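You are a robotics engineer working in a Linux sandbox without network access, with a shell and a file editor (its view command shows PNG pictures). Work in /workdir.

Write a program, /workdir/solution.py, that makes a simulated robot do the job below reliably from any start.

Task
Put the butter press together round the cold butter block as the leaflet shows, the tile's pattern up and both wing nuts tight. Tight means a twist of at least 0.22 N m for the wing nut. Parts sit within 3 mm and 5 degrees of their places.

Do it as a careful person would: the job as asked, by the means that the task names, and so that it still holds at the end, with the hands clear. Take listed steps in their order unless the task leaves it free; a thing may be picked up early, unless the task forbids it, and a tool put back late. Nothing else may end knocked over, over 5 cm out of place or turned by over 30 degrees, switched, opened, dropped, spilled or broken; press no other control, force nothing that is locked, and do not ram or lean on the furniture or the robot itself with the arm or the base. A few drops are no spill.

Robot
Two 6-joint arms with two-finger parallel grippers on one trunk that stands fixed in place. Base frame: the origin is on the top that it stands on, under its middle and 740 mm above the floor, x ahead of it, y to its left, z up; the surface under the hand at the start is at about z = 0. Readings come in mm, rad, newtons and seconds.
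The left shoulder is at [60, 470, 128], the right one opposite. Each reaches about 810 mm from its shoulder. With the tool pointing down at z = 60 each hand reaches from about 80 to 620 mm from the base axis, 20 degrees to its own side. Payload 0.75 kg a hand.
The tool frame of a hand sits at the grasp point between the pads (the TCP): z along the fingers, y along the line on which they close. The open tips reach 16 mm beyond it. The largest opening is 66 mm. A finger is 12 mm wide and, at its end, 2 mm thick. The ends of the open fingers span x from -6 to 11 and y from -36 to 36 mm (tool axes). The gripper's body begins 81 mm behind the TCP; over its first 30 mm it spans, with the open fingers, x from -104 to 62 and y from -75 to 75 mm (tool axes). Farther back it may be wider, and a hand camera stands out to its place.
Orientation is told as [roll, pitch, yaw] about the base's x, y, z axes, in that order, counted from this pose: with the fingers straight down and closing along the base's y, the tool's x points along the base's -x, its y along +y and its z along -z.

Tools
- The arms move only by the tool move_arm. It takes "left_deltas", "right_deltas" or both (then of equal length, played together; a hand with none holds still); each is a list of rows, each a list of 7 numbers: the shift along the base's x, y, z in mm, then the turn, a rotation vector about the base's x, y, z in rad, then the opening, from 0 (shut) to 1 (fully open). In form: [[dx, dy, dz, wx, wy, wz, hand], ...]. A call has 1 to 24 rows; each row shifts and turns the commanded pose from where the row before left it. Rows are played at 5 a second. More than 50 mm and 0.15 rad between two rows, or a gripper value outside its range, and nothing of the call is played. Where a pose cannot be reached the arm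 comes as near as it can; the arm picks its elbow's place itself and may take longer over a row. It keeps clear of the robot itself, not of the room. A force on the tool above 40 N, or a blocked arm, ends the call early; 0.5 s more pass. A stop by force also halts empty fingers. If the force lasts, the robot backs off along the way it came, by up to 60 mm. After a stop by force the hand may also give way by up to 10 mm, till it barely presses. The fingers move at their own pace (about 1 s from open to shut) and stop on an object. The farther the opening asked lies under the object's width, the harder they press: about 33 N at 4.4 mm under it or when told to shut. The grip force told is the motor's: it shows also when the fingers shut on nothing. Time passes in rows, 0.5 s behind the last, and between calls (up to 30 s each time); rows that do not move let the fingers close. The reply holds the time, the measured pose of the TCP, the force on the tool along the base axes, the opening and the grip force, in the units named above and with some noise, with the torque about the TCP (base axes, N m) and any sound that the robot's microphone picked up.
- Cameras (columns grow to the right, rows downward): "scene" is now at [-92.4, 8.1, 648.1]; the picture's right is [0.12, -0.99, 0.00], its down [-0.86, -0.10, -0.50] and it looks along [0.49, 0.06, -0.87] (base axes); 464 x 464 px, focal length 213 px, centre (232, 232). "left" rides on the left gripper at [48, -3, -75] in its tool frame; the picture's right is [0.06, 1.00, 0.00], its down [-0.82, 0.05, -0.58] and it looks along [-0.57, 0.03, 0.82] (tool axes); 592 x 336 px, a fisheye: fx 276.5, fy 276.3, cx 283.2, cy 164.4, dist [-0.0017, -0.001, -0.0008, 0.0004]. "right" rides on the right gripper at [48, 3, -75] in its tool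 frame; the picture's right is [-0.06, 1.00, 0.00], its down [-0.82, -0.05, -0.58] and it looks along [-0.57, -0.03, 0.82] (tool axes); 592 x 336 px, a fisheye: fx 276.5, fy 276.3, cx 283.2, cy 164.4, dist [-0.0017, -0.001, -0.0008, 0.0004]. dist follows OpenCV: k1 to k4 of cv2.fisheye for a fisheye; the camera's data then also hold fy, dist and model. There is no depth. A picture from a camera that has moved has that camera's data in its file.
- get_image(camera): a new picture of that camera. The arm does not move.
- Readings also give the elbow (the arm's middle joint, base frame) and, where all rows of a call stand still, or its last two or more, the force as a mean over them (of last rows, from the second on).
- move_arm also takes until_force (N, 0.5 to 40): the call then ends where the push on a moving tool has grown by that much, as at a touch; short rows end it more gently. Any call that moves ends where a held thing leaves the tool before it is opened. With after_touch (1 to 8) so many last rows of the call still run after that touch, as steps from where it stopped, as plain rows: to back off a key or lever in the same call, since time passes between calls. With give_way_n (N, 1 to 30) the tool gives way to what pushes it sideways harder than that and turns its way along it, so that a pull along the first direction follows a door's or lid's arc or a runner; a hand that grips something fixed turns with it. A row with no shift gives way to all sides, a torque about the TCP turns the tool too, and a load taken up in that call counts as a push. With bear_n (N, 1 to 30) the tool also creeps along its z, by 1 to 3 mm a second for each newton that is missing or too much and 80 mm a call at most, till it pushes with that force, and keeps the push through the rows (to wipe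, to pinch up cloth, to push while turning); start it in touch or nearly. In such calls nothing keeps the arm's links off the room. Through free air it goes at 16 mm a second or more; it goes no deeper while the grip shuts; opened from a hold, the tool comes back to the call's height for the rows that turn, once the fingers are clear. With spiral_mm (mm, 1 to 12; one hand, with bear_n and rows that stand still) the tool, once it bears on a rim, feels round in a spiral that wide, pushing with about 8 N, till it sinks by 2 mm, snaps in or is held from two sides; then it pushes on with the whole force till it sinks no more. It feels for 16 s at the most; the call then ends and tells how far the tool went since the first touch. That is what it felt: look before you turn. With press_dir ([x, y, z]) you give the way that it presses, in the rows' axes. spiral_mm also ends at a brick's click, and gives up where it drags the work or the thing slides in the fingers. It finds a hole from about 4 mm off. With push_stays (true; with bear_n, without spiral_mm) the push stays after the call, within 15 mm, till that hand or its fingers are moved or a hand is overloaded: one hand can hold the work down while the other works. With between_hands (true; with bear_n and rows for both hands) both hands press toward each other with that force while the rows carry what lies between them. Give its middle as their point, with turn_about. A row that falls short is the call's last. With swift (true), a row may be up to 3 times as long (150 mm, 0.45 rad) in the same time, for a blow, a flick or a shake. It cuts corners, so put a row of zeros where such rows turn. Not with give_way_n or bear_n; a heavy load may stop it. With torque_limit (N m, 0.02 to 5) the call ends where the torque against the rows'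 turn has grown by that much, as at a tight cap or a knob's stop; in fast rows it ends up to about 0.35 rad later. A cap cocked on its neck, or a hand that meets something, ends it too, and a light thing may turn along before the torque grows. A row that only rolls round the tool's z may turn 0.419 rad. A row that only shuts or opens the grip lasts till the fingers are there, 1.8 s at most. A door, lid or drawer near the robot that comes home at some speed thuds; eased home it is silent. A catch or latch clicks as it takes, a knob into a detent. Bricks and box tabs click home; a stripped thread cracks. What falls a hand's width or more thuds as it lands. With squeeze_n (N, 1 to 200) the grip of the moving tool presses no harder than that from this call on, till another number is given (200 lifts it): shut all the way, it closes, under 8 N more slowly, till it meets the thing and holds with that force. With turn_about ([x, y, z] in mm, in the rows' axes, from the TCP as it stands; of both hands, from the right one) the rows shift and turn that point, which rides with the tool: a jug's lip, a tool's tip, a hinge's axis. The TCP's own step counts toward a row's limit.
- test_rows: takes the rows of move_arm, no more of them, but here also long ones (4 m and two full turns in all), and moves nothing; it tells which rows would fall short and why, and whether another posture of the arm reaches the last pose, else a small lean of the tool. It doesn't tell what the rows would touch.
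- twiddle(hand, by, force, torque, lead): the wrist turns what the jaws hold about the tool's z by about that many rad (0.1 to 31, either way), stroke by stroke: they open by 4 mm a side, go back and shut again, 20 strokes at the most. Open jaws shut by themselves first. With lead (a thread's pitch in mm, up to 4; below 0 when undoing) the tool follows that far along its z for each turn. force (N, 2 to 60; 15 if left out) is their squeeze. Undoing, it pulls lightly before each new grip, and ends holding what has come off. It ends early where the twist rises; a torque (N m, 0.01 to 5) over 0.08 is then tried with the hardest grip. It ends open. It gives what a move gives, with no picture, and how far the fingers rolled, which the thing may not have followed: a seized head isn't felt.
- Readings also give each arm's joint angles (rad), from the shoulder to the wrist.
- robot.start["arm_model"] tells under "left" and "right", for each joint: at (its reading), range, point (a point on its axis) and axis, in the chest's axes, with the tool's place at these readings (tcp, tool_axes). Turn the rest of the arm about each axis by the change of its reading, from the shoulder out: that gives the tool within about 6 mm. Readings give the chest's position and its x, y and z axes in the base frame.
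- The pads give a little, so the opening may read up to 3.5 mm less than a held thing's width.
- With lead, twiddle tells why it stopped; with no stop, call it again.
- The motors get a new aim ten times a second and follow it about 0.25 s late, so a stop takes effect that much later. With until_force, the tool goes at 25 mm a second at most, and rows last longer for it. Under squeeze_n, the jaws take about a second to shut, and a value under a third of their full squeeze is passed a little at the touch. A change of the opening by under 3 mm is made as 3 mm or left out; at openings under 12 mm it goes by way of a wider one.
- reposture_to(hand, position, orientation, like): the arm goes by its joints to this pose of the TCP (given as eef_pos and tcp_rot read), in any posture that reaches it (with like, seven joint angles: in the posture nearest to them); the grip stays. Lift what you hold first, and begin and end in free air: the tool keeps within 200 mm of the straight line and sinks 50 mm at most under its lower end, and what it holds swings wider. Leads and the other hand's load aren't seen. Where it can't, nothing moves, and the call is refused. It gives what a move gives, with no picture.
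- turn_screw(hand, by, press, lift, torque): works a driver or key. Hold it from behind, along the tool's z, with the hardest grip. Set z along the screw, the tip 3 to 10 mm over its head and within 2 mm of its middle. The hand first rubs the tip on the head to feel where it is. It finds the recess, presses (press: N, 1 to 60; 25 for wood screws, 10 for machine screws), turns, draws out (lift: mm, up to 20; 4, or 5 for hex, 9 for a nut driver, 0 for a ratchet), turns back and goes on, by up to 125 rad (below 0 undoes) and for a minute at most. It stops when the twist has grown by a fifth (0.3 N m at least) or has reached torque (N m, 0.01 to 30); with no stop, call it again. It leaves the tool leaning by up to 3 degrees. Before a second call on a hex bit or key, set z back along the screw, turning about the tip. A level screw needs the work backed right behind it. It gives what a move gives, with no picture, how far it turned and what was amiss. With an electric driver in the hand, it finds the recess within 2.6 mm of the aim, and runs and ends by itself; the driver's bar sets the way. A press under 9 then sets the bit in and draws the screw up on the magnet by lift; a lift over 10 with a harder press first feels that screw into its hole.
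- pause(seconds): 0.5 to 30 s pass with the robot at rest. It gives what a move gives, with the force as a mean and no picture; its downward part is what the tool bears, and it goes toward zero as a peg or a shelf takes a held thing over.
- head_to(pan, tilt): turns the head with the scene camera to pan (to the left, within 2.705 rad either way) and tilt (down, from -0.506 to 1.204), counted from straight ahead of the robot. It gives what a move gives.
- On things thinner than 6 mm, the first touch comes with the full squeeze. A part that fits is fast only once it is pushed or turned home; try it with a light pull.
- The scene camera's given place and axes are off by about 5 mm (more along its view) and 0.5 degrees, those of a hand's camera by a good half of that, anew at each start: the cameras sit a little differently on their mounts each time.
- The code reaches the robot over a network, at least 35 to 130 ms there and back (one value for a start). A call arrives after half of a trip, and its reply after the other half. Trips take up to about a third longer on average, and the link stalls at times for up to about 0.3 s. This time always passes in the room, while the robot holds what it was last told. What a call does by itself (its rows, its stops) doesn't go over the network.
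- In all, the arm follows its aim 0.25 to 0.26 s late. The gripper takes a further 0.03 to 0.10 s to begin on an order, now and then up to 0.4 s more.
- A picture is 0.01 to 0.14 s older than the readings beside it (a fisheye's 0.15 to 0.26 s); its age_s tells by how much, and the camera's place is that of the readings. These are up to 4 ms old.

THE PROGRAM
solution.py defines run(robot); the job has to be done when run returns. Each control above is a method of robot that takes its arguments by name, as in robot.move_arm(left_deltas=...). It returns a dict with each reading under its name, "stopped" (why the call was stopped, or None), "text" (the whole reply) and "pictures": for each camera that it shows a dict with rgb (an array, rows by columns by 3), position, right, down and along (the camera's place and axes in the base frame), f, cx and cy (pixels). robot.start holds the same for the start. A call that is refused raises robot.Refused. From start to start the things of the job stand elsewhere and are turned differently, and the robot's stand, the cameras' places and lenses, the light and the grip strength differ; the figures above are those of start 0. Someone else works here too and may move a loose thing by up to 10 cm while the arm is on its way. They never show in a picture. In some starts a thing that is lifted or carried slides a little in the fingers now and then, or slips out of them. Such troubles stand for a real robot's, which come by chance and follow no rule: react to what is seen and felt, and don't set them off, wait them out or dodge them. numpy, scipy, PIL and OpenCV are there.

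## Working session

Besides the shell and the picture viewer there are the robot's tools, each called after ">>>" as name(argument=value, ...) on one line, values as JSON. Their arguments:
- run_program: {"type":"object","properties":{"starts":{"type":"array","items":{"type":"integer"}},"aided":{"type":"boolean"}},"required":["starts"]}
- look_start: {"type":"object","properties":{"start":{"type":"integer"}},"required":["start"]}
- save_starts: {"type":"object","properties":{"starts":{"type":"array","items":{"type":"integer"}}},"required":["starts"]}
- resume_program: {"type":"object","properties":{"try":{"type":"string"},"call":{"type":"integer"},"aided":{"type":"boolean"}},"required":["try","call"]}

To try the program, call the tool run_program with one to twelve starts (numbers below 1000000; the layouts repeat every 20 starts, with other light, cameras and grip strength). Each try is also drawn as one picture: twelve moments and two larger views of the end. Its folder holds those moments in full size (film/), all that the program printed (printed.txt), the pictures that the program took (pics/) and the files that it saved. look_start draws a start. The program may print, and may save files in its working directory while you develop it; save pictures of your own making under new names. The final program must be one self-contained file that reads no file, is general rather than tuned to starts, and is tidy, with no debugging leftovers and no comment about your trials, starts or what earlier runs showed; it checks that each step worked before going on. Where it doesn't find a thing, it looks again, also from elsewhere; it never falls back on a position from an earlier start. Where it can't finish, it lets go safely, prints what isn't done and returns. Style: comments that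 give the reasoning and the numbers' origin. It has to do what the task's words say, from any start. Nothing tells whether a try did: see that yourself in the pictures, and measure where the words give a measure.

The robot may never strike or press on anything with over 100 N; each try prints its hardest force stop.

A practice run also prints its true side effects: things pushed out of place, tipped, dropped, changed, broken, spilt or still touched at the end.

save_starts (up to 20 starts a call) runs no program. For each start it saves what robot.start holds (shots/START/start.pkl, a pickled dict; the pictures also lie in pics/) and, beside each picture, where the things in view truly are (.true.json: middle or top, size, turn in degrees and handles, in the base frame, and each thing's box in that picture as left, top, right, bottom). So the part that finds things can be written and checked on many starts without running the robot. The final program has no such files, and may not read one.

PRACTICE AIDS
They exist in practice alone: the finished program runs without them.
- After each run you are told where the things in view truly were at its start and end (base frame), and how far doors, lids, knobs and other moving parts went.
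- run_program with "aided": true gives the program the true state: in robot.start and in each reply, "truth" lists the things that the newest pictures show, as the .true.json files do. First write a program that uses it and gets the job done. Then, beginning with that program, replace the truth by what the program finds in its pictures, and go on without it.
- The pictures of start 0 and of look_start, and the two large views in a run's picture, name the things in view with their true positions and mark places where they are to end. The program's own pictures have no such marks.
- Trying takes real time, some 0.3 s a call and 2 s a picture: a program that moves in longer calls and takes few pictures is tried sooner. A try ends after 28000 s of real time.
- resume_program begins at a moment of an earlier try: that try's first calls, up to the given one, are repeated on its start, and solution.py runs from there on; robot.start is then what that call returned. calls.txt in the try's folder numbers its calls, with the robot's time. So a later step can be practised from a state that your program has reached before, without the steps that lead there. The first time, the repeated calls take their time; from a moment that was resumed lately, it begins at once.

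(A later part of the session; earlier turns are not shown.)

```bash
cd /workdir; for s in 47; do echo "=== $s"; sed -n '/== butter/,$p' runs/038_start$s/out.txt | cut -c1-150 | grep -v -e '^ near' -e '^  File' -e '^    ' | head -130; done
```

```text
=== 47
== butter [0. 0.] call 96 t 191.9
 seen 0.76 [-0.  0.  1.] slope 0.09 T[1,2,0|z22 y-180 t6]
 grips 0.76 inf 0 False
 shut 45.1 [ 2.4  1.7 -0.1 -0.1  0.4 -2. ] [-1.1  0.9  3.2]
 held 0.65 [ -2.6 -26.7  -5.1   1.6  -0.3   0.8]
 hover [-6.1 -5.   1.3  0.4 -0.2  4.5]
 press [-2.2 -4.   1.1 -0.1  1.   1. ] [0.8 2.5 5.6]
  
 -> [-2.2 -4.   1.1 -0.1  0.9  1. ]
 held 0.64 [-11.3  -0.1  -2.2   0.4  -0.1   0. ]
 sits 0.74 [-40.6   9.4  -3.2   0.2  -0.6   0.4] T[2,2,0|z59 y164 t0]
== long board [  0. -34.] call 126 t 241.9
 seen 0.84 [ 0.  0. -1.] slope 0.01 T[3,0,-0|z40 y-85 t0]
 grips 0.2 inf 0 False
 shut 11.1 [ 9.1  1.4 -1.   0.1  1.5 -1.1] [ 1.9 -2.7  4.2]
  ! 140 stopped in row 7 (left hand): the held thing left the tool; the commanded pose is now the measured one 8.55
Trouble: stopped in row 7 (left hand): the held thing left the tool; the commanded pose is now the measured one.
== long board [  0. -34.] call 147 t 291.2
 found long board 0.75 [240. 333.  41.] 0.01 T[2,-0,1|z40 y-85 t0]
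 seen 0.85 [ 1.  0. -2.] slope 0.01 T[3,-0,-0|z40 y-85 t0]
 grips 0.2 inf 0 False
 shut 11.1 [-2.2 -5.3  3.5 -0.7  0.3 -1.2] [-0.9  0.5  1.7]
 held 0.84 [ 0.9 10.8  6.1  0.3 -0.1 -3.3]
 hover [52.8  8.6  4.2 -0.3 -1.5 18.8]
 press [52.8  8.6  3.4 -0.5 -1.5 13.2] [ 1.7 -6.7  1. ]
   9.3 1.5
 -> [-11.8  -7.6   4.6   2.2  -1.3  -1.2]
 held 0.74 [-2.8  6.9  0.4 -2.  -0.1  2.3]
  base left 0.55 [ 1.5  1.  -1.4 -0.2  0.1 -0.4]
 sits 0.77 [-22.2   5.8   1.5  -0.4  -0.4   1.8] T[2,-1,2|z54 y-16 t0]
== long board [ 0. 34.] call 192 t 379.6
 seen 0.75 [ 1.  0. -1.] slope 0.01 T[3,0,-0|z40 y-85 t0]
 grips 0.27 inf 0 False
 shut 11.1 [-2.6  0.2  3.1  1.2  1.3 -0.3] [ 1.4 -1.2  5.8]
 held 0.79 [-0.5  9.8  0.3  0.5 -0.1  1. ]
 hover [-61.5  11.5  -1.5  -0.5   2.1  12.8]
 press [-62.5  11.4   0.7   0.2   1.8   8.9] [-0.8 -0.1  3.8]
   6.7 4.7 4.5 4.2 2.2
 -> [-3.2 -2.5 -9.3 -1.3  1.5  2.3]
 held 0.71 [ -4.1 -34.9   3.6   1.7  -0.1   0.6]
 held 0.82 [ -0.8 -20.3   0.9   1.5  -0.2   0.1]
 hover [-61.2  13.    3.7  -0.3   2.4  11.7]
 press [-63.1  12.9   3.9  -0.3   1.8   9. ] [-1.8  0.3  2.9]
   7.7 5.4 4.6 4.4 1.6
 -> [-5.9 -1.1 -6.3 -1.   1.7  1.8]
 held 0.72 [ -1.3 -11.7   1.5   0.9  -0.1   0.3]
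  base left 0.51 [ 7.3 -1.4 -0.6 -0.3  0.6 -0.1]
 sits 0.81 [-14.6   0.5   1.   -0.2  -0.2  -1.2] T[3,-0,-1|z54 y-16 t0]
== end board [-56.   0.] call 246 t 468.5
 seen 0.84 [ 1.  0. -1.] slope 0.01 T[3,-0,0|z36 y-85 t0]
 grips 0.4 inf 0 False
 shut 10.8 [0.8 5.4 4.2 0.6 0.  0.2] [ 0.6 -1.1  5.9]
 held 0.64 [ 7.6  6.3 -2.8  2.5 -0.  -1.1]
 hover [ 60.8 -12.6   2.2  -0.3   0.2  61.1]
 press [ 60.8 -12.6   2.4  -0.2   0.4  56. ] [ 0.4 -1.5  1.4]
   41.6 d38.8 27.4 d27.2 27.5 27.0 28.5 26.5 26.7 15.7
 -> [ 1.8  9.9  8.4 -2.6 -0.9 15.7]
  base left 0.6 [-3.7 -1.8  1.   0.4  0.1 -0.2]
 held 0.74 [  1.9 -61.    0.6   1.8   0.2   1.5]
 sits 0.74 [11.5  4.8  0.4 -0.1 -0.3  0.5] T[4,-1,-0|z58 y-106 t0]
== end board [56.  0.] call 283 t 537.4
 seen 0.81 [ 0.  0. -1.] slope 0.01 T[3,0,1|z36 y-85 t0]
 grips 0.23 inf 0 False
 shut 10.8 [ 0.3  1.4  0.8  1.7  1.2 -0.3] [ 1.4 -2.3  4.2]
  ! 294 stopped in row 8 (left hand): the held thing left the tool; the commanded pose is now the measured one 13.63
Trouble: stopped in row 8 (left hand): the held thing left the tool; the commanded pose is now the measured one.
== end board [56.  0.] call 301 t 578.1
 found end board 0.75 [382. 250.  37.] 0.0 T[3,0,1|z36 y-85 t0]
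 seen 0.83 [ 1.  0. -1.] slope 0.01 T[4,0,0|z36 y-85 t0]
 grips 0.23 inf 0 False
 shut 10.8 [-4.8  2.6  2.   2.9  2.   0.8] [-0.8  1.6  3.8]
 held 0.81 [ 1.1 -9.5  0.4 -1.   0.2  1. ]
 hover [-62.5 -12.6   5.7   0.1   0.4  60.4]
 press [-62.5 -12.7   6.   -0.    0.7  54.8] [  5.2 -10.5   2.5]
   52.4 52.4 37.9 d30.2 d27.6 18.0
 -> [12.1 -7.7 -6.6 -2.  -0.4 22.4]
 held 0.78 [  2.2 -41.8   8.8   1.7   0.1  -0.2]
 sits 0.73 [-11.5   0.6  16.2   0.2  -1.4  -0.7] T[2,-1,-1|z58 y-106 t0]
== peg [-28. -48.] call 352 t 678.3
 seen 0.74 [ 0.  0. -1.] slope 0.0 T[3,0,-0|z39 y95 t0]
 grips 0.21 inf 0 False
 shut 12.7 [-4.  -0.4 -2.8  0.7 -0.1 -0.3] [-2.8  0.2  0.9]
 held 0.58 [ 0.1 10.9 -0.  -0.   0.   1.6]
 hover [55.1 55.8  3.9  1.7  1.5 23.4]
 press [55.1 55.8  4.1  1.3  1.4 18.8] [-0.3 -2.8  8. ]
   18.0 18.1 18.1 17.4 17.3 17.1 17.4 16.3 15.9 15.7 16.2 15.6 15.5 15.5 15.6 15.1 15.3 14.3 15.7 14.2
 -> [ 3.6  0.1 -3.8  2.1 -1.1 14.2]
 held 0.57 [ -0.6 -15.8   0.    2.   -0.    3.8]
 hover [49.4 64.9  3.8  0.3  2.6 23.2]
 press [49.5 64.8  3.  -0.1  2.4 18.1] [ 0.5 -3.4  8.6]
   18.0 13.9 14.6 7.4
 -> [ 1.3  0.3 -5.6  3.9  0.2  7.3]
 held 0.53 [ 0.3 90.6  0.  -4.2  0.1  0.2]
 sits 0.78 [ -3.7 -42.9   0.    0.    1.    0.3] T[3,-0,-0|z43 y39 t0]
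== peg [ 28. -48.] call 419 t 791.9
 seen 0.77 [ 0. -0. -1.] slope 0.01 T[2,0,-0|z39 y95 t0]
 grips 0.16 inf 0 False
 shut 12.7 [ 4.8  3.2  2.4  0.4  0.6 -0.6] [-0.8  0.4  5.1]
  ! 433 None 7.64
 held 0.66 [  0.6 -77.2  -0.    1.2   0.1   1.4]
  ! 436 None 4.78
  ! 437 None 6.55
 hover [-58.9  83.2   8.9  -3.2  -0.6   8.9]
 press [-61.8  87.1   5.7  -3.1  -1.8   3.8] [-3.3 -5.3  1.5]
  
 -> [-14.1  23.2   9.8  -2.3  -1.3   3.1]
 held 0.45 [ -0.3 -60.9  -0.   -1.5  -0.1  -0.6]
 sits 0.5 [ 22.9 -92.2   0.   -4.1   7.8  18.5] T[15,9,2|z59 y-68 t148]
Trouble: the peg is not in its place.
== peg [ 28. -48.] call 459 t 863.9
 seen 0.62 [ 4. -5. -4.] slope 1.39 T[19,4,-2|z59 y-68 t148]
 grips inf 46.79 13.8 False
  ! 472 stopped in row 4 (left hand): the force on the tool passed its limit at 40 N (the readings are from after the stop); the commanded pose is now
Trouble: stopped in row 4 (left hand): the force on the tool passed its limit at 40 N (the readings are from after the stop); the commanded pose is no
== peg [ 28. -48.] call 480 t 909.9
  base right 0.73 [  9.4  -9.7 -23.6   3.2   2.4  -0.7]
 seen 0.61 [ 0.  0. -5.] slope 1.42 T[22,2,-8|z59 y-68 t148]
 grips inf 49.64 13.8 False
  ! 491 stopped in row 6 (left hand): the force on the tool passed its limit at 42 N (the readings are from after the stop); the commanded pose is now
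Trouble: stopped in row 6 (left hand): the force on the tool passed its limit at 42 N (the readings are from after the stop); the commanded pose is no
== peg [ 28. -48.] call 499 t 955.4
 seen 0.58 [ 2. -1. -4.] slope 1.46 T[25,2,-12|z59 y-68 t148]
 grips inf 52.81 13.8 False
 shut 12.4 [ -6.1 -12.6 -18.4 -11.5   6.8  -5.3] [-1.8 10.4 15.4]
 in hand 0.31 [-48.9   4.3   0.    1.7  -4.6   1.1]
 lay 1.22 [308.94 225.68   7.1 ] slope 0.03 lean -0.92
 seen 0.45 [18. -2. -2.] slope 0.06 T[-113,-80,-2|z39 y95 t0]
Trouble: the peg is not where it was.
== peg [ 28. -48.] call 534 t 1029.5
 found peg 0.58 [311. 273.  38.] 0.16 T[-129,-31,-1|z39 y95 t0]
```

```bash
cd /workdir; for s in 50; do echo "=== $s"; sed -n '/== long board/,$p' runs/038_start$s/out.txt | cut -c1-150 | grep -v -e '^ near' -e '^  File' -e '^    ' -e '^ seen 0.[789]' -e '^ grips 0' -e '^ shut' -e '^ press' | head -130; done
```

```text
=== 50
== long board [  0. -34.] call 126 t 245.8
 held 0.77 [-2.6 -0.7  0.9 -0.2 -0.1  1.8]
 hover [51.7 12.3  3.  -1.3 -1.1 15.9]
   10.0 8.4 8.1 8.2 8.4 8.0 7.1 4.2 4.9 0.4
 -> [-15.9  -7.5  11.4   2.1  -0.9  -0.3]
 held 0.7 [ 1.3 13.3 -5.6 -1.1  0.  -0.2]
  base left 0.53 [ 0.5  1.6 -0.6 -0.3 -0.  -0.1]
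 sits 0.76 [-21.8   4.1   4.5   0.5  -0.6  -0.7] T[1,-1,-0|z54 y-11 t0]
== long board [ 0. 34.] call 169 t 320.4
 held 0.85 [ 1.3 -0.7 -3.  -0.2 -0.   1.4]
 hover [-56.8  13.7  -1.5  -0.8   2.6  11.2]
   7.2 5.0 4.5 4.4 3.8 3.7 1.1
 -> [-1.5 -3.1  4.1 -0.9  1.1  1. ]
 held 0.79 [ -6.4 -13.9   0.    1.1  -0.2   1.1]
  base left 0.49 [ 2.2 -6.1 -8.1 -0.1  0.6 -0.9]
 sits 0.85 [-25.   -0.    3.3  -0.8  -1.3   1.2] T[1,-2,1|z54 y-11 t0]
== end board [-56.   0.] call 205 t 381.4
 held 0.75 [-3.1 -0.5  4.5  1.2 -0.2 -0.4]
 hover [ 61.8 -13.7  -1.8   0.3   0.7  59.7]
   36.9 d38.4 27.7 d27.9 27.7 28.0 27.7 16.7
 -> [-3.9 11.6 -2.6 -1.6 -1.  17.7]
 held 0.77 [ -0.7 -10.2   7.8   1.1  -0.2   1.1]
 sits 0.75 [10.9 -0.7 -1.6 -0.1 -0.2  0.2] T[1,-0,1|z58 y-101 t0]
== end board [56.  0.] call 241 t 446.3
 held 0.81 [  4.2 -12.8   0.7  -1.3   0.2   2.2]
 hover [-59.4 -12.3   1.2   0.2  -0.3  62.2]
   56.1 56.9 42.0 d35.3 d31.9 21.6
 -> [ 17.4 -11.4  -7.6  -0.6  -0.6  22.3]
 held 0.82 [-1.3 -1.6 11.  -1.  -0.   0.6]
 sits 0.79 [-25.2 -49.5  -1.5   1.4  -0.5  -2.5] T[0,-1,-2|z58 y-101 t2]
== peg [-28. -48.] call 276 t 507.3
 held 0.68 [  1.9 -85.4  -0.    0.9   0.    1.6]
 hover [50.8 56.7  3.7  0.3  0.2 24.6]
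   16.0 11.3 10.7
 -> [11.3 -5.6 18.  -1.3  0.5  7.8]
 held 0.56 [  2.7 -86.2  -0.    3.8   0.1  -2.9]
 sits 0.76 [  2.  -23.9  -0.   -0.3   0.9   0.4] T[1,-1,-0|z43 y58 t0]
== peg [ 28. -48.] call 309 t 562.9
 held 0.67 [  0.9 -16.4   0.    0.8   0.    1.6]
  ! 334 None 11.07
 hover [-47.9  59.4   4.6   0.7  -1.6  23.3]
   19.7 18.7 18.6 18.4 17.7 18.4 18.6 18.3 17.5 16.8 6.3
 -> [ 12.1 -18.7  15.9   2.5   0.    2.9]
 held 0.59 [-0.  83.2 -0.  -3.   0.  -1.4]
 sits 0.82 [-30.9 -43.9   0.1   1.   -1.1  -0.1] T[0,-1,-0|z43 y68 t0]
== peg [-28.  48.] call 357 t 646.4
 held 0.7 [  1.1 -37.    0.    1.6   0.    0.2]
 hover [-54.1  57.7   4.3   3.5  -2.3  22.3]
   18.5 18.4 18.3 18.0 17.6 17.6 17.2 17.6 17.5 17.5 17.5 17.5 16.8 17.1 16.5 16.9 16.8 16.8 16.3 15.9
 -> [ 6.9 -7.9 -9.1  4.   4.4 15.9]
 held 0.74 [   3.8 -245.4   -0.1   10.7    0.1    2.7]
 hover [-48.9  54.9  -1.4   2.2  -1.4  20.4]
   18.0 17.9 17.9 17.9 17.6 17.7 17.2 17.3 17.1 17.6 17.0 17.2 17.2 17.0 16.4 16.6 16.5 16.3 15.8 15.6
 -> [12.4 -1.4 -9.9  2.9  1.9 15.5]
 held 0.73 [   4.4 -324.9   -0.1   13.6    0.2    3.5]
 hover [-52.5  55.9   8.9   3.4  -3.2  23.1]
   18.5 18.4 18.2 18.0 18.0 18.1 18.3 18.4 18.1 18.3 18.1 17.9 17.8 18.1 17.9 18.0 18.0 18.0 17.7 17.5
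 -> [10.2 -6.4 -4.   4.   3.  17.5]
 held 0.76 [   3.5 -219.6    0.     8.8    0.2    1.2]
 hover [-48.7  60.3   1.4   1.1  -2.   23.3]
   18.0 18.2 17.7 17.7 17.8 17.7 17.7 17.5 17.6 17.7 17.6 17.6 17.3 17.6 17.6 17.6 17.8 17.7 17.7 17.5
 -> [12.9  1.4 -5.9  2.   2.8 17.6]
Trouble: the peg does not go in.
 in hand 0.75 [  3.5 -45.7  -0.    2.2   0.1   0.6]
 lay 0.27 [301.45 222.4    7.9 ] slope 0.0 lean -0.88
== peg [-28.  48.] call 512 t 928.1
 held 0.7 [ -0.1 -12.5  -0.   -0.1  -0.1   1.7]
 hover [-51.5  58.8   6.8   1.5  -2.9  23.1]
   18.4 18.4 18.1 17.9 17.5 17.5 17.3 17.3 16.9 17.4 17.1 17.0 16.8 16.8 16.7 16.8 16.5 16.4 15.5 15.6
 -> [10.8 -9.6 -7.6  3.7  3.4 15.6]
 held 0.63 [   3.  -193.2    0.    11.5    0.2    2.7]
 hover [-52.1  58.    5.5   3.5  -3.1  21.8]
   18.2 18.0 17.7 17.6 17.7 17.5 17.5 17.0 17.2 17.3 16.8 16.9 16.9 16.8 16.8 16.9 16.8 16.9 16.2 16.1
 -> [11.  -4.  -7.   5.3  2.7 16. ]
 held 0.7 [   7.3 -301.9   -0.     8.2    0.2    2.8]
 hover [-48.7  57.8   8.1   2.7  -2.5  22. ]
   18.4 18.5 18.1 18.2 18.0 18.1 17.9 18.1 18.0 17.9 17.8 17.5 17.6 17.6 17.5 17.4 17.0 17.3 17.2 16.4
 -> [ 7.9 -4.7 -5.2  2.7  3.7 16.5]
 held 0.72 [   7.  -311.5   -0.    12.2    0.3    2.1]
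 hover [-49.7  64.1   2.    1.3  -2.   23.2]
   18.5 18.4 18.1 17.9 17.4 17.0 14.1 10.7
 -> [ 6.2 -4.9  2.5  3.8 -1.6  9.6]
 held 0.0 [-0.  0.  0. -0. -0. -0.]
 sits 0.78 [ 2.7 -1.6 -0.   1.1 -0.2 -0.6] T[2,-0,0|z43 y-113 t0]
== peg [28. 48.] call 645 t 1154.5
 held 0.7 [ -0.5 -37.4  -0.    0.5  -0.1   1.1]
 hover [49.3 54.5  4.3  2.1  0.1 20.8]
   17.5 17.7 17.5 17.0 16.8 17.1 16.9 16.6 15.7 11.6 3.6
 -> [ 4.5  0.2  1.2  0.3 -0.2  2.9]
 held 0.0 [-0. -0. -0. -0. -0.  0.]
 sits 0.84 [ -76.6 -207.7   -0.3   12.1   -1.5  -21.2] T[5,11,-21|z43 y-154 t0]
Trouble: the peg is not in its place.
== peg [28. 48.] call 695 t 1247.1
 seen 0.55 [ -4. -11.   0.] slope 0.01 T[1,-1,-20|z43 y-154 t0]
 grips 40.15 13.59 13.8 False
  ! 704 stopped in row 7 (left hand): the force on the tool passed its limit at 44 N (the readings are from after the stop); the commanded pose is now
Trouble: stopped in row 7 (left hand): the force on the tool passed its limit at 44 N (the readings are from after the stop); the commanded pose is no
== peg [28. 48.] call 711 t 1285.9
 seen 0.57 [-0.  1. 10.] slope 0.0 T[1,0,-11|z43 y-154 t0]
 grips 32.13 9.78 13.8 False
  ! 721 stopped in row 4 (left hand): the force on the tool passed its limit at 45 N (the readings are from after the stop); the commanded pose is now
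Trouble: stopped in row 4 (left hand): the force on the tool passed its limit at 45 N (the readings are from after the stop); the commanded pose is no
== peg [28. 48.] call 728 t 1326.3
 seen 0.68 [-0. -1.  8.] slope 0.04 T[0,-1,-3|z43 y-154 t0]
 grips 27.06 9.04 13.8 False
  ! 739 stopped in row 5 (left hand): the force on the tool passed its limit at 60 N (the readings are from after the stop); the commanded pose is now
Trouble: stopped in row 5 (left hand): the force on the tool passed its limit at 60 N (the readings are from after the stop); the commanded pose is no
== peg [28. 48.] call 746 t 1368.6
 seen 0.67 [-1. -0. -0.] slope 0.07 T[-0,-1,-3|z43 y-154 t0]
 grips 25.47 8.11 13.8 False
  ! 757 stopped in row 6 (left hand): the force on the tool passed its limit at 44 N (the readings are from after the stop); the commanded pose is now
Trouble: stopped in row 6 (left hand): the force on the tool passed its limit at 44 N (the readings are from after the stop); the commanded pose is no
== peg [28. 48.] call 765 t 1413.4
 grips 23.65 5.93 13.8 False
  ! 776 stopped in row 6 (left hand): the force on the tool passed its limit at 48 N (the readings are from after the stop); the commanded pose is now
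Trouble: stopped in row 6 (left hand): the force on the tool passed its limit at 48 N (the readings are from after the stop); the commanded pose is no
== peg [28. 48.] call 784 t 1457.9
 seen 0.69 [-0.  0.  0.] slope 0.07 T[-0,-1,-3|z43 y-154 t0]
 grips 19.87 3.71 13.8 False
  ! 795 stopped in row 6 (left hand): the force on the tool passed its limit at 44 N (the readings are from after the stop); the commanded pose is now
Trouble: stopped in row 6 (left hand): the force on the tool passed its limit at 44 N (the readings are from after the stop); the commanded pose is no
== peg [28. 48.] call 803 t 1502.8
 seen 0.68 [-0.  0.  0.] slope 0.07 T[-0,-1,-3|z43 y-154 t0]
 grips 17.19 1.93 13.8 False
  ! 814 stopped in row 6 (left hand): the force on the tool passed its limit at 44 N (the readings are from after the stop); the commanded pose is now
Trouble: stopped in row 6 (left hand): the force on the tool passed its limit at 44 N (the readings are from after the stop); the commanded pose is no
TRUE tile(0,-1,32,t0) bloc(1,0,59,t0) boar(-0,34,54,t0) boar(55,0,58,t0) boar(-1,-34,54,t0) boar(-56,0,58,t0) peg(28,47,43,t0) peg(-29,47,43,t0) peg(2
Traceback (most recent call last):
p1_arm.Mishap: too many attempts have failed
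```

```bash
cd /workdir; for s in 52; do echo "=== $s"; sed -n '/== peg/,$p' runs/038_start$s/out.txt | cut -c1-150 | grep -v -e '^ near' -e '^  File' -e '^    ' -e '^ seen 0.[789]' -e '^ grips 0' -e '^ shut' -e '^ press' | head -125; done;  grep -n Trouble runs/038_start52/out.txt | cut -c1-120
```

```text
=== 52
== peg [-28. -48.] call 527 t 945.9
 held 0.64 [  0.4 -35.4  -0.    2.6   0.    3.8]
 hover [53.9 53.2  2.5 -0.2  1.6 27.6]
   20.1 14.9 d7.4
 -> [ 5.4 -7.3  9.9  1.2  0.6  7.4]
 held 0.52 [  2.1 -83.6  -0.   -1.1  -0.1  -0.4]
 sits 0.59 [-18.2  -6.3  -0.   -0.2   2.    0.3] T[-6,1,0|z43 y46 t0]
== peg [ 28. -48.] call 562 t 1007.0
  ! 580 None 2.0
  base left 0.63 [-0.6  0.2 -5.1  2.5 -4.3  1.2]
 held 0.6 [  0.9 -62.3   0.    4.2  -0.    1.7]
  ! 583 None 7.81
  ! 584 None 10.07
  ! 586 None 7.69
 hover [-55.   70.8  -1.1   0.7  -5.1  16.3]
  ! 591 None 11.0
  ! 592 None 15.21
  ! 593 None 20.25
  ! 594 None 21.87
  ! 595 None 19.26
  ! 596 None 15.03
  ! 597 None 12.07
  ! 598 None 11.7
  ! 599 None 12.12
  ! 600 None 14.85
  ! 601 None 19.93
  ! 602 None 21.55
  ! 603 None 18.89
  ! 604 None 14.77
  ! 605 None 11.95
  ! 606 None 11.67
  ! 607 None 11.96
  ! 608 None 14.61
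   20.6 12.0 d16.9 16.9 16.9 16.9 16.9 16.9 16.9 16.9 16.9 16.8 16.8 16.8 16.8 16.7 16.7 16.8 16.8
 -> [  7.5  -7.3 -13.1   4.5   2.6  20.5]
  ! 613 None 6.47
 held 0.52 [  1.4 -75.7  -0.    5.    0.1   4.5]
  ! 616 None 8.77
  ! 617 None 6.63
 hover [-57.   70.7   5.5  -4.5  -3.5  10.4]
  
 -> [-12.4  28.3  -2.   -8.5  -2.6  -1.2]
  base left 0.62 [  0.7   0.3 -26.2 -18.   14.4  -0. ]
 held 0.47 [ 0.  66.8  0.  -3.   0.1  5.1]
  base left 0.57 [ -0.9  -1.4  28.5  16.2 -10.3  -1.5]
 sits 0.55 [ -6.6 -28.9   0.   -2.4   0.7   1.3] T[-3,18,-9|z54 y-98 t142]
Trouble: the peg is not in its place.
== peg [ 28. -48.] call 639 t 1122.0
  base right 0.78 [ 10.9  -8.3 -21.4   2.4   4.1   0.5]
 grips 36.61 32.65 13.8 False
Trouble: the peg is not where it was.
  ! 654 None 0.79
== peg [ 28. -48.] call 659 t 1168.7
  base right 0.76 [  5.3 -11.4 -25.1   3.7   3.5   0.4]
 sits 0.39 [-17.    9.9  -0.   -0.8  -2.6   2.3] T[-8,15,-8|z54 y-98 t142]
 found peg 0.75 [240. -97.   6.] 1.56 T[-8,1,-1|z7 y-11 t90]
 grips inf 6.58 13.8 True
 in hand 0.77 [-33.6   1.7   0.    0.8   0.2  -0.9]
 lay 0.69 [ 283.45 -240.02    6.01] slope 0.02 lean -0.84
  base right 0.67 [-2.4 -0.6 31.6 -5.4 -3.7 -0.1]
 held 0.69 [ 0.1 17.3 -0.   3.3 -0.1  1.4]
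 hover [-48.   54.6   7.9   1.4  -0.8  22.2]
   18.7 18.5 10.6
 -> [ 2.1 -5.7  2.2  4.   1.3 10.8]
 held 0.0 [-0.  0.  0. -0. -0. -0.]
 sits 0.95 [-1.9 -3.3 -0.  -0.8  0.4 -0.8] T[-7,4,-1|z43 y-112 t0]
== peg [-28.  48.] call 734 t 1313.2
  base left 0.57 [ 2.8  3.1 -6.3 -2.   1.4 -0.6]
 held 0.7 [  1.4 -47.   -0.    3.1   0.1   2. ]
 hover [-51.3  65.3  -0.5   1.   -0.7  21.5]
   12.0 d6.7
 -> [ 2.2 -3.3 -8.4  2.9  0.3  6.6]
 held 0.0 [-0. -0. -0. -0. -0.  0.]
  base left 0.57 [-0.1  1.1  1.9  0.2  0.   0.3]
 sits 0.76 [-20.6 -10.2   0.   -0.6  -0.7   1.4] T[-7,-0,2|z43 y-133 t0]
== peg [28. 48.] call 771 t 1381.5
  base left 0.57 [ 1.2  0.8 -1.1 -0.2 -0.   0.2]
 held 0.65 [ -0.1 -55.6  -0.    2.5   0.    2. ]
 hover [55.  57.4  2.9  3.1  1.  21.6]
   11.8 d8.9
 -> [-0.2  1.9  0.7  1.5 -0.4  8.7]
 held 0.0 [0. 0. 0. 0. 0. 0.]
  base left 0.54 [ 2.2 -0.9 -1.2 -0.9  0.2  0.4]
 sits 0.82 [-21.   -3.1  -0.   -0.3  -0.2  -0.5] T[-7,-0,-0|z43 y-155 t0]
== plunger bar [0. 0.] call 806 t 1442.6
 held 0.68 [ 12.4 -15.4  -3.4   1.4   0.3   2.4]
 hover [-62.7   8.7  -1.9   0.3  -0.2  49.4]
   43.7 26.7 d21.4 d14.9 d8.9 d3.7
 -> [20.2 -4.7 -0.1 -1.8  0.9  3.7]
 held 0.79 [  5.1 -28.6   3.8   1.1   0.1  -0.5]
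  base right 0.59 [-7.1  9.8 -3.7 -2.6 -0.6 -0.5]
 sits 0.71 [33.8 -5.4  3.1 -0.9 -1.1  2. ] T[-9,1,2|z91 y170 t0]
== collar [-100.    0.] call 847 t 1514.1
 held 0.68 [  0.1 -30.4  -0.    0.2   0.   -0.6]
 hover [-7.  81.6  0.3 -0.2 -0.3 37. ]
   32.9 29.0 29.8 29.1 30.1 27.4 21.3
 -> [  0.9 -21.1   7.2  -1.3   0.1  21.2]
 held 0.73 [ 0.3  2.2  0.   0.1 -0.1 -0.5]
 sits 0.79 [ -3.  -34.    0.   -0.2   0.    2.6] T[-8,-0,2|z112 y-113 t0]
== collar [100.   0.] call 879 t 1577.8
 seen 0.66 [ 0.  1. -1.] slope 0.48 T[-6,3,-1|z11 y103 t28]
  ! 893 None 6.07
  ! 894 None 9.61
 held 0.65 [ -3.6 -59.1  -0.    1.   -0.1  -0.3]
  ! 896 None 10.89
  ! 899 None 3.93
 hover [-39.9  72.6   2.3 -13.    0.4  33.4]
  ! 902 None 6.84
   27.8 27.9 29.6 26.4 22.9 8.3
 -> [ -7.1  28.5  11.6 -17.4   1.6  13.7]
 held 0.7 [  -1.3 -126.2    0.     0.    -0.     1.3]
 sits 0.38 [293.2  23.   -7.9   1.8  -6.6 -11.8] T[8,10,-28|z130 y70 t4]
Trouble: the collar is not in its place.
== collar [100.   0.] call 917 t 1640.4
 sits 0.52 [199.3 101.7 -13.4   6.9  -2.7 -15.5] T[9,9,-34|z130 y70 t4]
 seen 0.65 [3. 8. 2.] slope 0.86 T[12,17,-32|z130 y70 t4]
 grips inf 30.95 26.0 False
Trouble: the fingers did not close on the collar.
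== collar [100.   0.] call 935 t 1682.8
 grips inf 38.48 26.0 False
Trouble: the fingers did not close on the collar.
== collar [100.   0.] call 953 t 1720.5
 seen 0.58 [-8. -4. -3.] slope 0.56 T[8,7,-34|z130 y70 t4]
 grips 142.56 29.12 26.0 False
Trouble: the fingers did not close on the collar.
88:Trouble: the long board is not in its place.
109:Trouble: the base is not where it was.
140:Trouble: the end board does not go in.
225:Trouble: the peg is not in its place.
231:Trouble: the peg is not where it was.
325:Trouble: the collar is not in its place.
332:Trouble: the fingers did not close on the collar.
338:Trouble: the fingers did not close on the collar.
344:Trouble: the fingers did not close on the collar.
347:Trouble: the collar is not where it was.
354:Trouble: the fingers did not close on the collar.
359:Trouble: the collar is not where it was.
363:Trouble: the collar is not where it was.
```

```bash
cd /workdir; ls runs/038_start42/m_0[234]*.jpg | tr '\n' ' ' | sed 's#runs/038_start42/m_##g'; cat dev/mv.py dev/dv.py
```

```text
0201.jpg 0209.jpg 0210.jpg 0220.jpg 0221.jpg 0225.jpg 0226.jpg 0228.jpg 0230.jpg 0234.jpg 0241.jpg 0242.jpg 0250.jpg 0251.jpg 0255.jpg 0256.jpg 0258.jpg 0260.jpg 0264.jpg 0272.jpg 0273.jpg 0290.jpg 0291.jpg 0295.jpg 0296.jpg 0299.jpg 0301.jpg 0305.jpg 0313.jpg 0314.jpg 0324.jpg 0325.jpg 0329.jpg 0330.jpg 0332.jpg 0334.jpg 0338.jpg 0346.jpg 0347.jpg 0359.jpg 0360.jpg 0364.jpg 0365.jpg 0368.jpg 0370.jpg 0374.jpg 0382.jpg 0383.jpg 0412.jpg 0413.jpg 0443.jpg 0444.jpg 0468.jpg 0469.jpg 0473.jpg 0474.jpg 0478.jpg 0481.jpg 0483.jpg 0487.jpg 0496.jpg 0497.jpg """python3 dev/mv.py run glob cols scale [x0 y0 x1 y1]: tiles saved debug pictures"""
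from dv import *
fs=sorted(f for g in sys.argv[2].split(',') for f in glob.glob(f'/workdir/runs/{sys.argv[1]}/{g}.jpg'));s=float(sys.argv[4]);c=[int(a) for a in sys.argv[5:]]
ims=[cv2.imread(f)[...,::-1] for f in fs];ims=[cv2.resize(i,(1184,672),interpolation=cv2.INTER_CUBIC) for i in ims]
if c: ims=[i[c[1]:c[3],c[0]:c[2]] for i in ims]
tile([cv2.resize(i,None,fx=s,fy=s,interpolation=cv2.INTER_AREA if s<1 else cv2.INTER_CUBIC) for i in ims],int(sys.argv[3]),[os.path.basename(f)[:-4] for f in fs])
import sys; sys.path.insert(0,'/workdir/dev')
from p2_vision import *
import harness, pickle, time, glob, os
np.set_printoptions(precision=2,suppress=True,linewidth=170)
def campose(d):
    u,_,v=np.linalg.svd(np.array([d['right'],d['down'],d['along']]).T);return pose(u@v,d['position'])
def readpose(o,h): return pose(Rotation.from_euler('xyz',o[h+'_tcp_rot']).as_matrix(),o[h+'_eef_pos'])@pointing_down()
def shots(run):
    """(hand, picture data, last readings, truth, call number)"""
    L=harness.load(run);last=L[0][2];out=[]
    for i,(n,kw,o) in enumerate(L):
        if n=='get_image': out.append((kw['camera'],harness.unpack(o)['pictures'][kw['camera']],last,o.get('truth'),i))
        elif isinstance(o,dict) and 'left_eef_pos' in o: last=o
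    return harness.unpack(L[0][2]),out
def show(pic,items,s=3,crop=None,gamma=1,centre=None):
    im=cv2.resize((255*(pic.rgb/255)**gamma).astype(np.uint8),None,fx=s,fy=s,interpolation=cv2.INTER_CUBIC);us=[]
    for k,(sh,M) in enumerate(items):
        u=pic.outline(sh,M)[1];us.append(u)
        for a in u: cv2.circle(im,tuple(((a+.5)*s-.5).round().astype(int)),1,[(0,0,255),(255,0,255),(0,255,255),(255,0,0)][k%4],-1)
    if crop:
        u=us[0] if centre is None else np.array([centre])
        if len(u)==0: u=np.array([[296,168]])
        c=((u.min(0)+u.max(0))/2*s).astype(int);w,h=crop
        im=cv2.copyMakeBorder(im,h,h,w,w,0)[c[1]+h//2:c[1]+h//2+h,c[0]+w//2:c[0]+w//2+w]
    return np.ascontiguousarray(im[::-1,::-1])
def tile(ims,c,labels=None,name='a'):
    ims=[np.ascontiguousarray(i) for i in ims]
    if labels:
        for i,l in zip(ims,labels): cv2.putText(i,str(l),(3,14),0,.5,(0,0,0),3);cv2.putText(i,str(l),(3,14),0,.5,(255,255,0),1)
    while len(ims)%c: ims=ims+[ims[0]*0]
    cv2.imwrite(f'/workdir/v/{name}.png',np.vstack([np.hstack(ims[i:i+c]) for i in range(0,len(ims),c)])[...,::-1])
SURV=sorted(os.path.basename(p) for p in glob.glob('/workdir/runs/008_*'))
```

```bash
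cd /workdir; python dev/mv.py 038_start42 m_0412,m_0413,m_0443,m_0444,m_0468,m_0469,m_0473,m_0474 2 0.6
```

```text
(no output)
```

View /workdir/v/a.png

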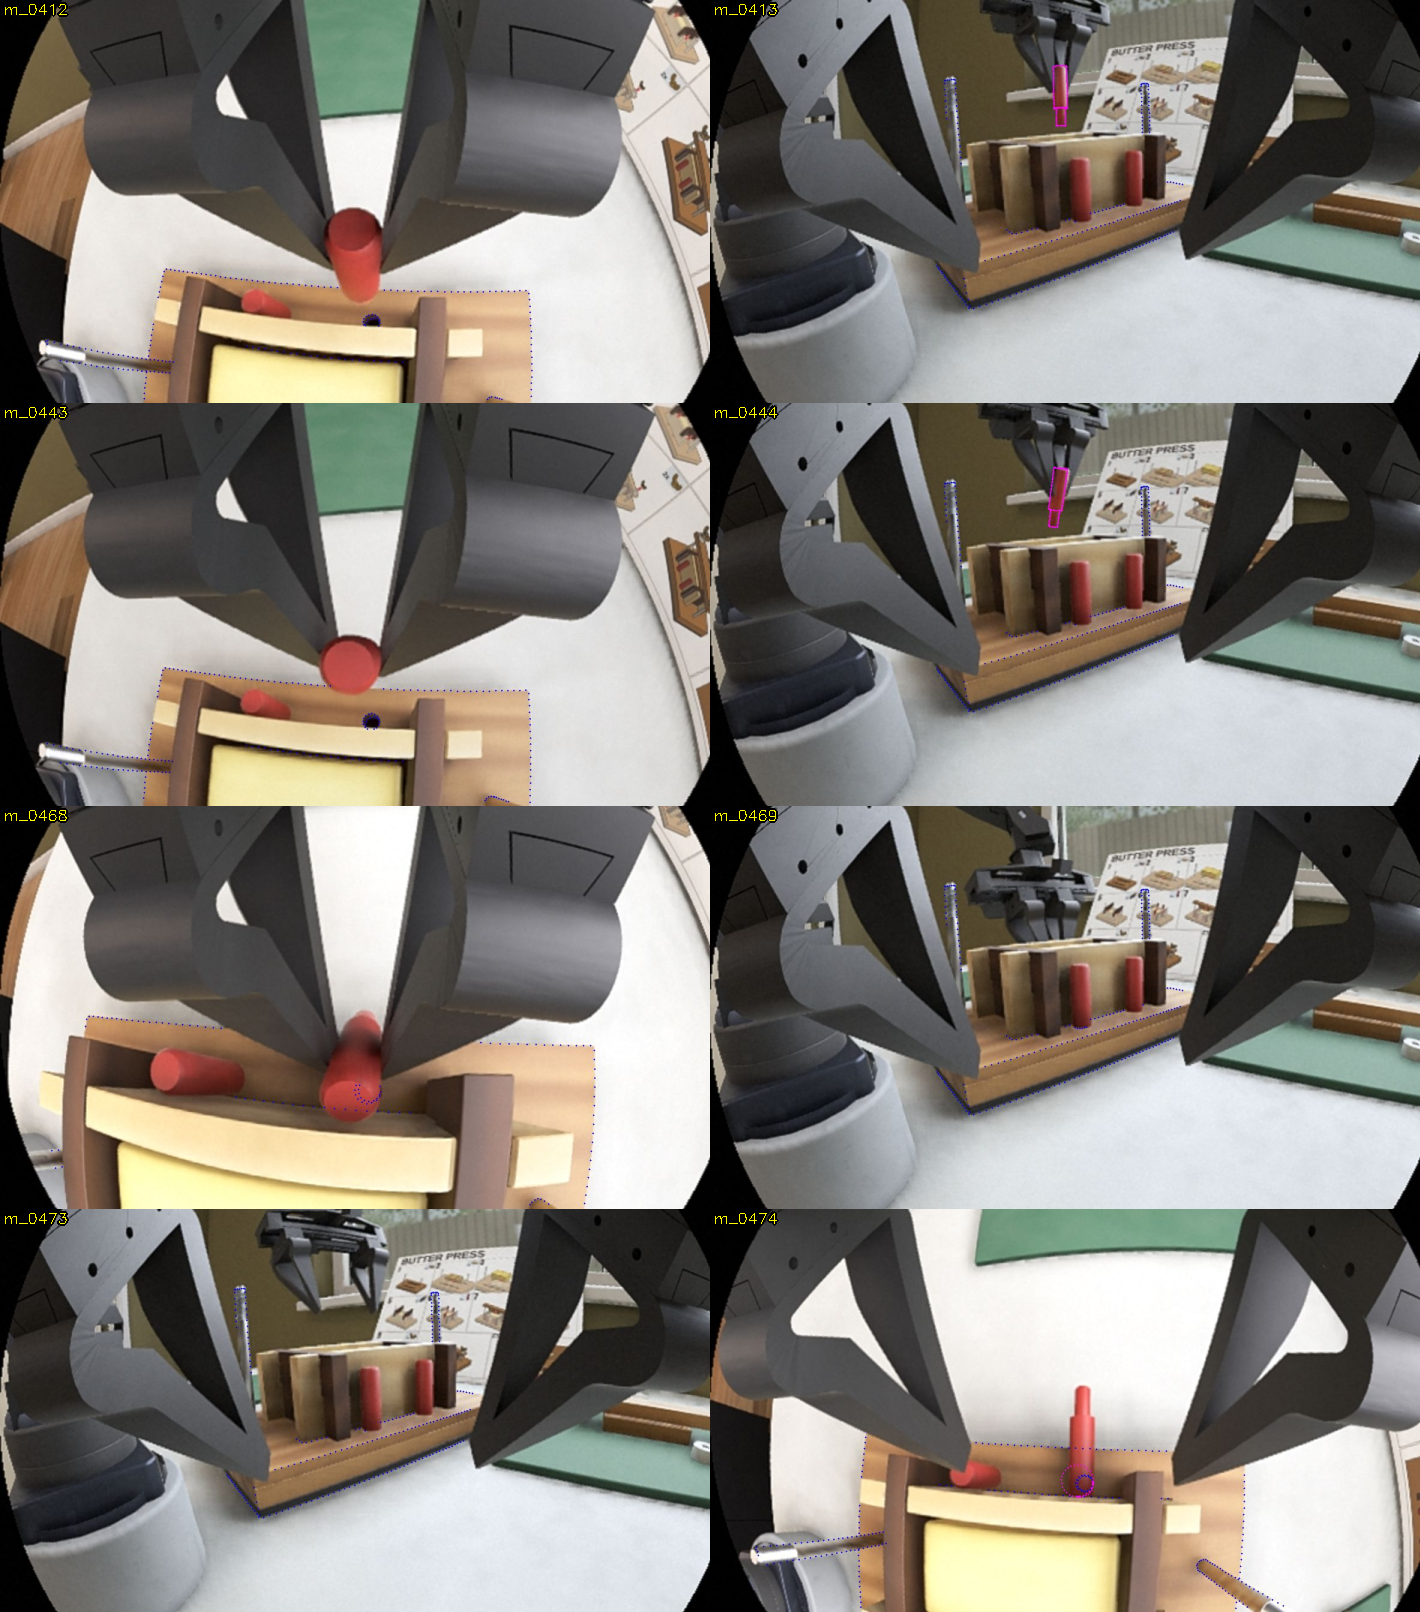

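```bash
cd /workdir; ls runs/038_start42/ | grep -E "m_0(7[5-9]|85)|m_10[2-5]" | tr '\n' ' '; python dev/mv.py 038_start42 "m_076[5-9],m_077*,m_078[0-9],m_104[0-9]" 4 0.8 380 60 820 520
```

```text
m_0760.jpg m_0762.jpg m_0765.jpg m_0772.jpg m_0782.jpg m_0786.jpg m_0792.jpg m_0853.jpg m_0858.jpg m_1028.jpg m_1030.jpg m_1033.jpg m_1040.jpg m_1048.jpg m_1052.jpg m_1054.jpg m_1055.jpg 
```

View /workdir/v/a.png

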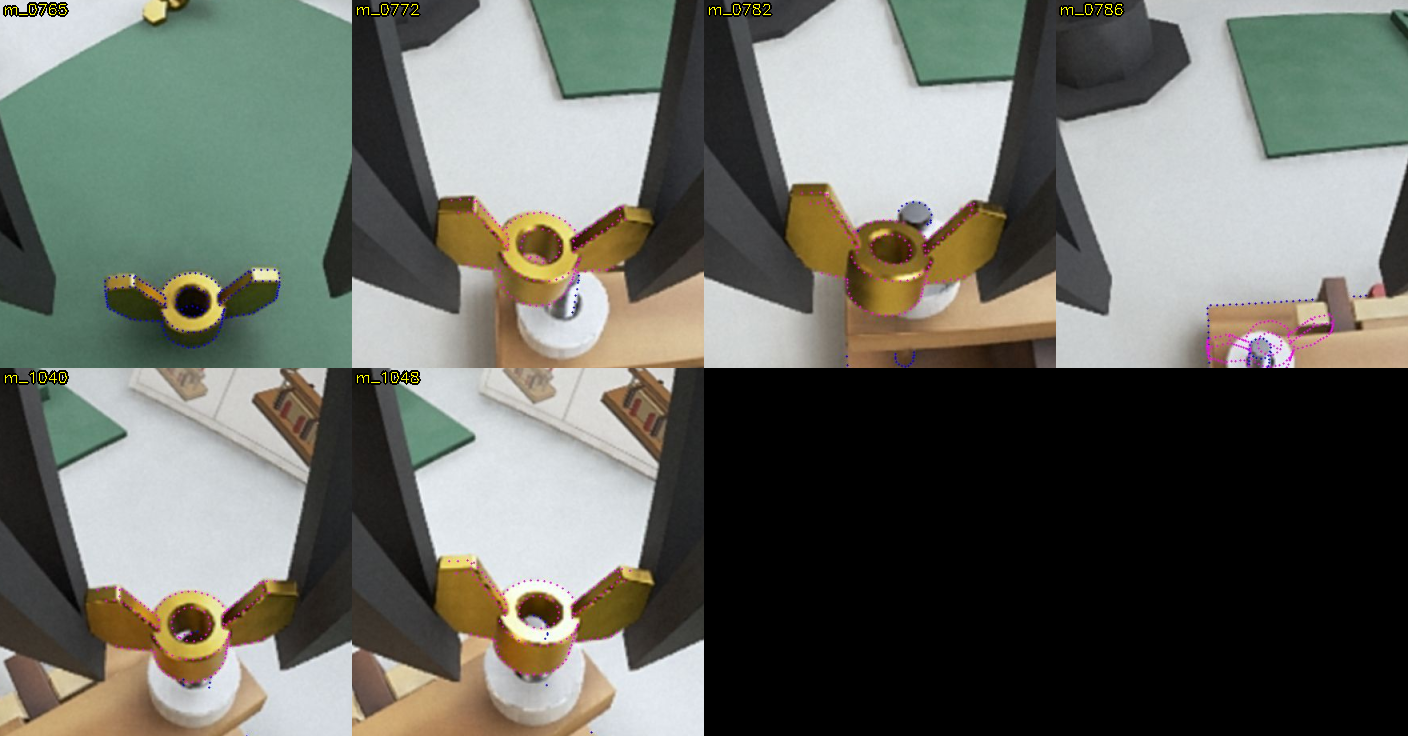

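```bash
cd /workdir; cp -r dev dev_old4; sed -n 60,145p runs/038_start52/out.txt | cut -c1-130 | grep -v -e '^ near' -e '^ seen 0.[789]' -e '^ grips 0' -e '^ shut' -e '^ press'; grep -h "left the tool" runs/0*/out.txt | grep '!' | cut -c1-60 | wc -l
```

```text
 held 0.85 [-2.3 -4.3 12.8  1.5 -0.2  1.7]
 hover [51.5  7.8 -1.4  0.1 -0.1 17.8]
   10.7 9.3 8.6 5.1 5.3 1.2
 -> [-16.6 -17.8   0.    0.4   0.2   1.1]
 held 0.74 [-6.2 24.3  4.2 -0.9 -0.2  0.4]
  base left 0.47 [-2.2  1.2 -6.   0.3  0.5 -0.2]
 sits 0.76 [-5.5 15.   3.4 -0.3 -0.7 -0.3] T[-7,1,1|z54 y-10 t0]
== long board [ 0. 34.] call 177 t 325.8
 held 0.81 [-2.7  0.7  5.3  0.1 -0.1  1.3]
 hover [-57.6  14.3  -1.4  -0.7   3.3  12.6]
   9.7 9.7 9.2 8.9 8.9 8.8 8.8 8.6 8.3 8.5 8.4 8.4 8.2 8.5 8.0 8.1 7.8 8.2 7.6 7.6
 -> [9.4 0.5 0.5 2.5 6.7 7.6]
 held 0.84 [-0.8  8.3  5.7 -1.1 -0.1  1.8]
 hover [-61.9  11.3  -3.9   0.4   1.6  12.9]
   7.3 5.4 5.0 5.5 4.7 4.6 1.2
 -> [-2.8 -0.4  3.  -2.3  0.4  0.4]
 held 0.68 [-4.   9.   0.6 -0.7 -0.1  1.4]
  base left 0.47 [11.8 -0.4 -0.6 -0.   0.6  0.1]
 sits 0.79 [-24.8  12.    0.4  -2.5  -0.6   2.7] T[-10,1,4|z54 y-10 t0]
Trouble: the long board is not in its place.
== long board [ 0. 34.] call 250 t 455.7
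  base right 0.73 [  1.4 -11.4 -22.8   3.4   3.4   0. ]
 grips 11.17 0.05 15.4 False
 in hand 0.84 [-15.9  -3.9   5.2   0.6  -1.    0.6]
 lay 0.81 [264.5  219.09   5.88] slope 0.02 lean 0.0
 seen 0.67 [ 2. -0.  2.] slope 0.01 T[-8,1,-0|z40 y22 t0]
  base left 0.66 [  1.1  -0.4 -31.    5.1   3.4   0.1]
 held 0.75 [-0.7 -2.5 -5.5 -0.7 -0.2  1.8]
 hover [-59.1  12.2  -3.7  -0.4   1.6  13.7]
   8.9 6.7 6.0 5.9 5.5 5.6 1.5
 -> [ 5.   0.6  3.  -2.5  1.2  1.6]
 held 0.72 [-3.5 -0.6 -1.7 -0.2 -0.2  0.4]
  base left 0.43 [-0.5  8.  -2.3 -0.9 -0.1  1.2]
Trouble: the base is not where it was.
== long board [ 0. 34.] call 316 t 576.9
  base right 0.73 [  3.3  -7.8 -19.7   2.5   3.3   0.3]
  base left 0.48 [  0.6  13.6 -18.9   2.    2.2   1.7]
 sits 0.79 [-21.5  10.6  -5.1  -1.6   0.3   1.6] T[-9,0,3|z54 y-10 t0]
== end board [-56.   0.] call 322 t 587.5
 held 0.68 [-11.6 -16.4  11.1   0.8  -0.3   3.1]
 hover [ 59.4 -13.   -1.7   0.4   0.3  61.4]
   41.1 d42.3 32.0 d28.6 29.4 27.7 28.2 27.3 28.6 27.6 28.0 26.6 27.1 26.0 27.2 26.0 28.0 26.7 27.1
 -> [ -4.5   0.5 -15.1  -0.8  -1.6  27.1]
 held 0.63 [-8.3 23.7 16.1  0.8 -0.2  1.2]
 hover [ 61.5 -17.4  -0.1  -0.5   0.3  61.3]
   42.1 d38.5 30.1 d29.6 30.1 29.6 29.6 29.4 29.8 29.3 29.4 29.1 29.4 28.8 29.5 28.6 30.5 29.4 29.3
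 -> [-5.9  9.9  0.1 -5.6  0.1 29.3]
 held 0.65 [ -7.7 -42.3  14.6   2.3  -0.2   1.1]
 hover [ 58.4 -17.   -3.6  -0.   -0.3  61.2]
   41.7 d41.2 31.4 d29.4 29.3 26.7 24.4 23.8 21.9
 -> [-3.1  7.5 10.1 -5.  -1.  22. ]
 held 0.61 [  -2.  -163.2   -2.9    4.7   -0.5    1.2]
 held 0.64 [-6.1 -9.6 15.2  3.3 -0.5  0.6]
 hover [ 59.6 -15.1   1.6  -0.1   0.6  59.7]
   43.5 d42.3 30.5 d30.2 30.6 30.2 31.3 30.9 31.2 30.3 30.7 30.3 31.1 29.5 30.9 30.0 30.9 30.2 30.0
 -> [-5.1 10.3 -5.2 -3.8 -0.4 30. ]
Trouble: the end board does not go in.
 in hand 0.89 [  8.3 -26.1   5.4   1.3   0.3  -7. ]
 lay 0.35 [264.5  219.09   5.88] slope 0.01 lean -0.24
== end board [-56.   0.] call 455 t 821.5
11
```

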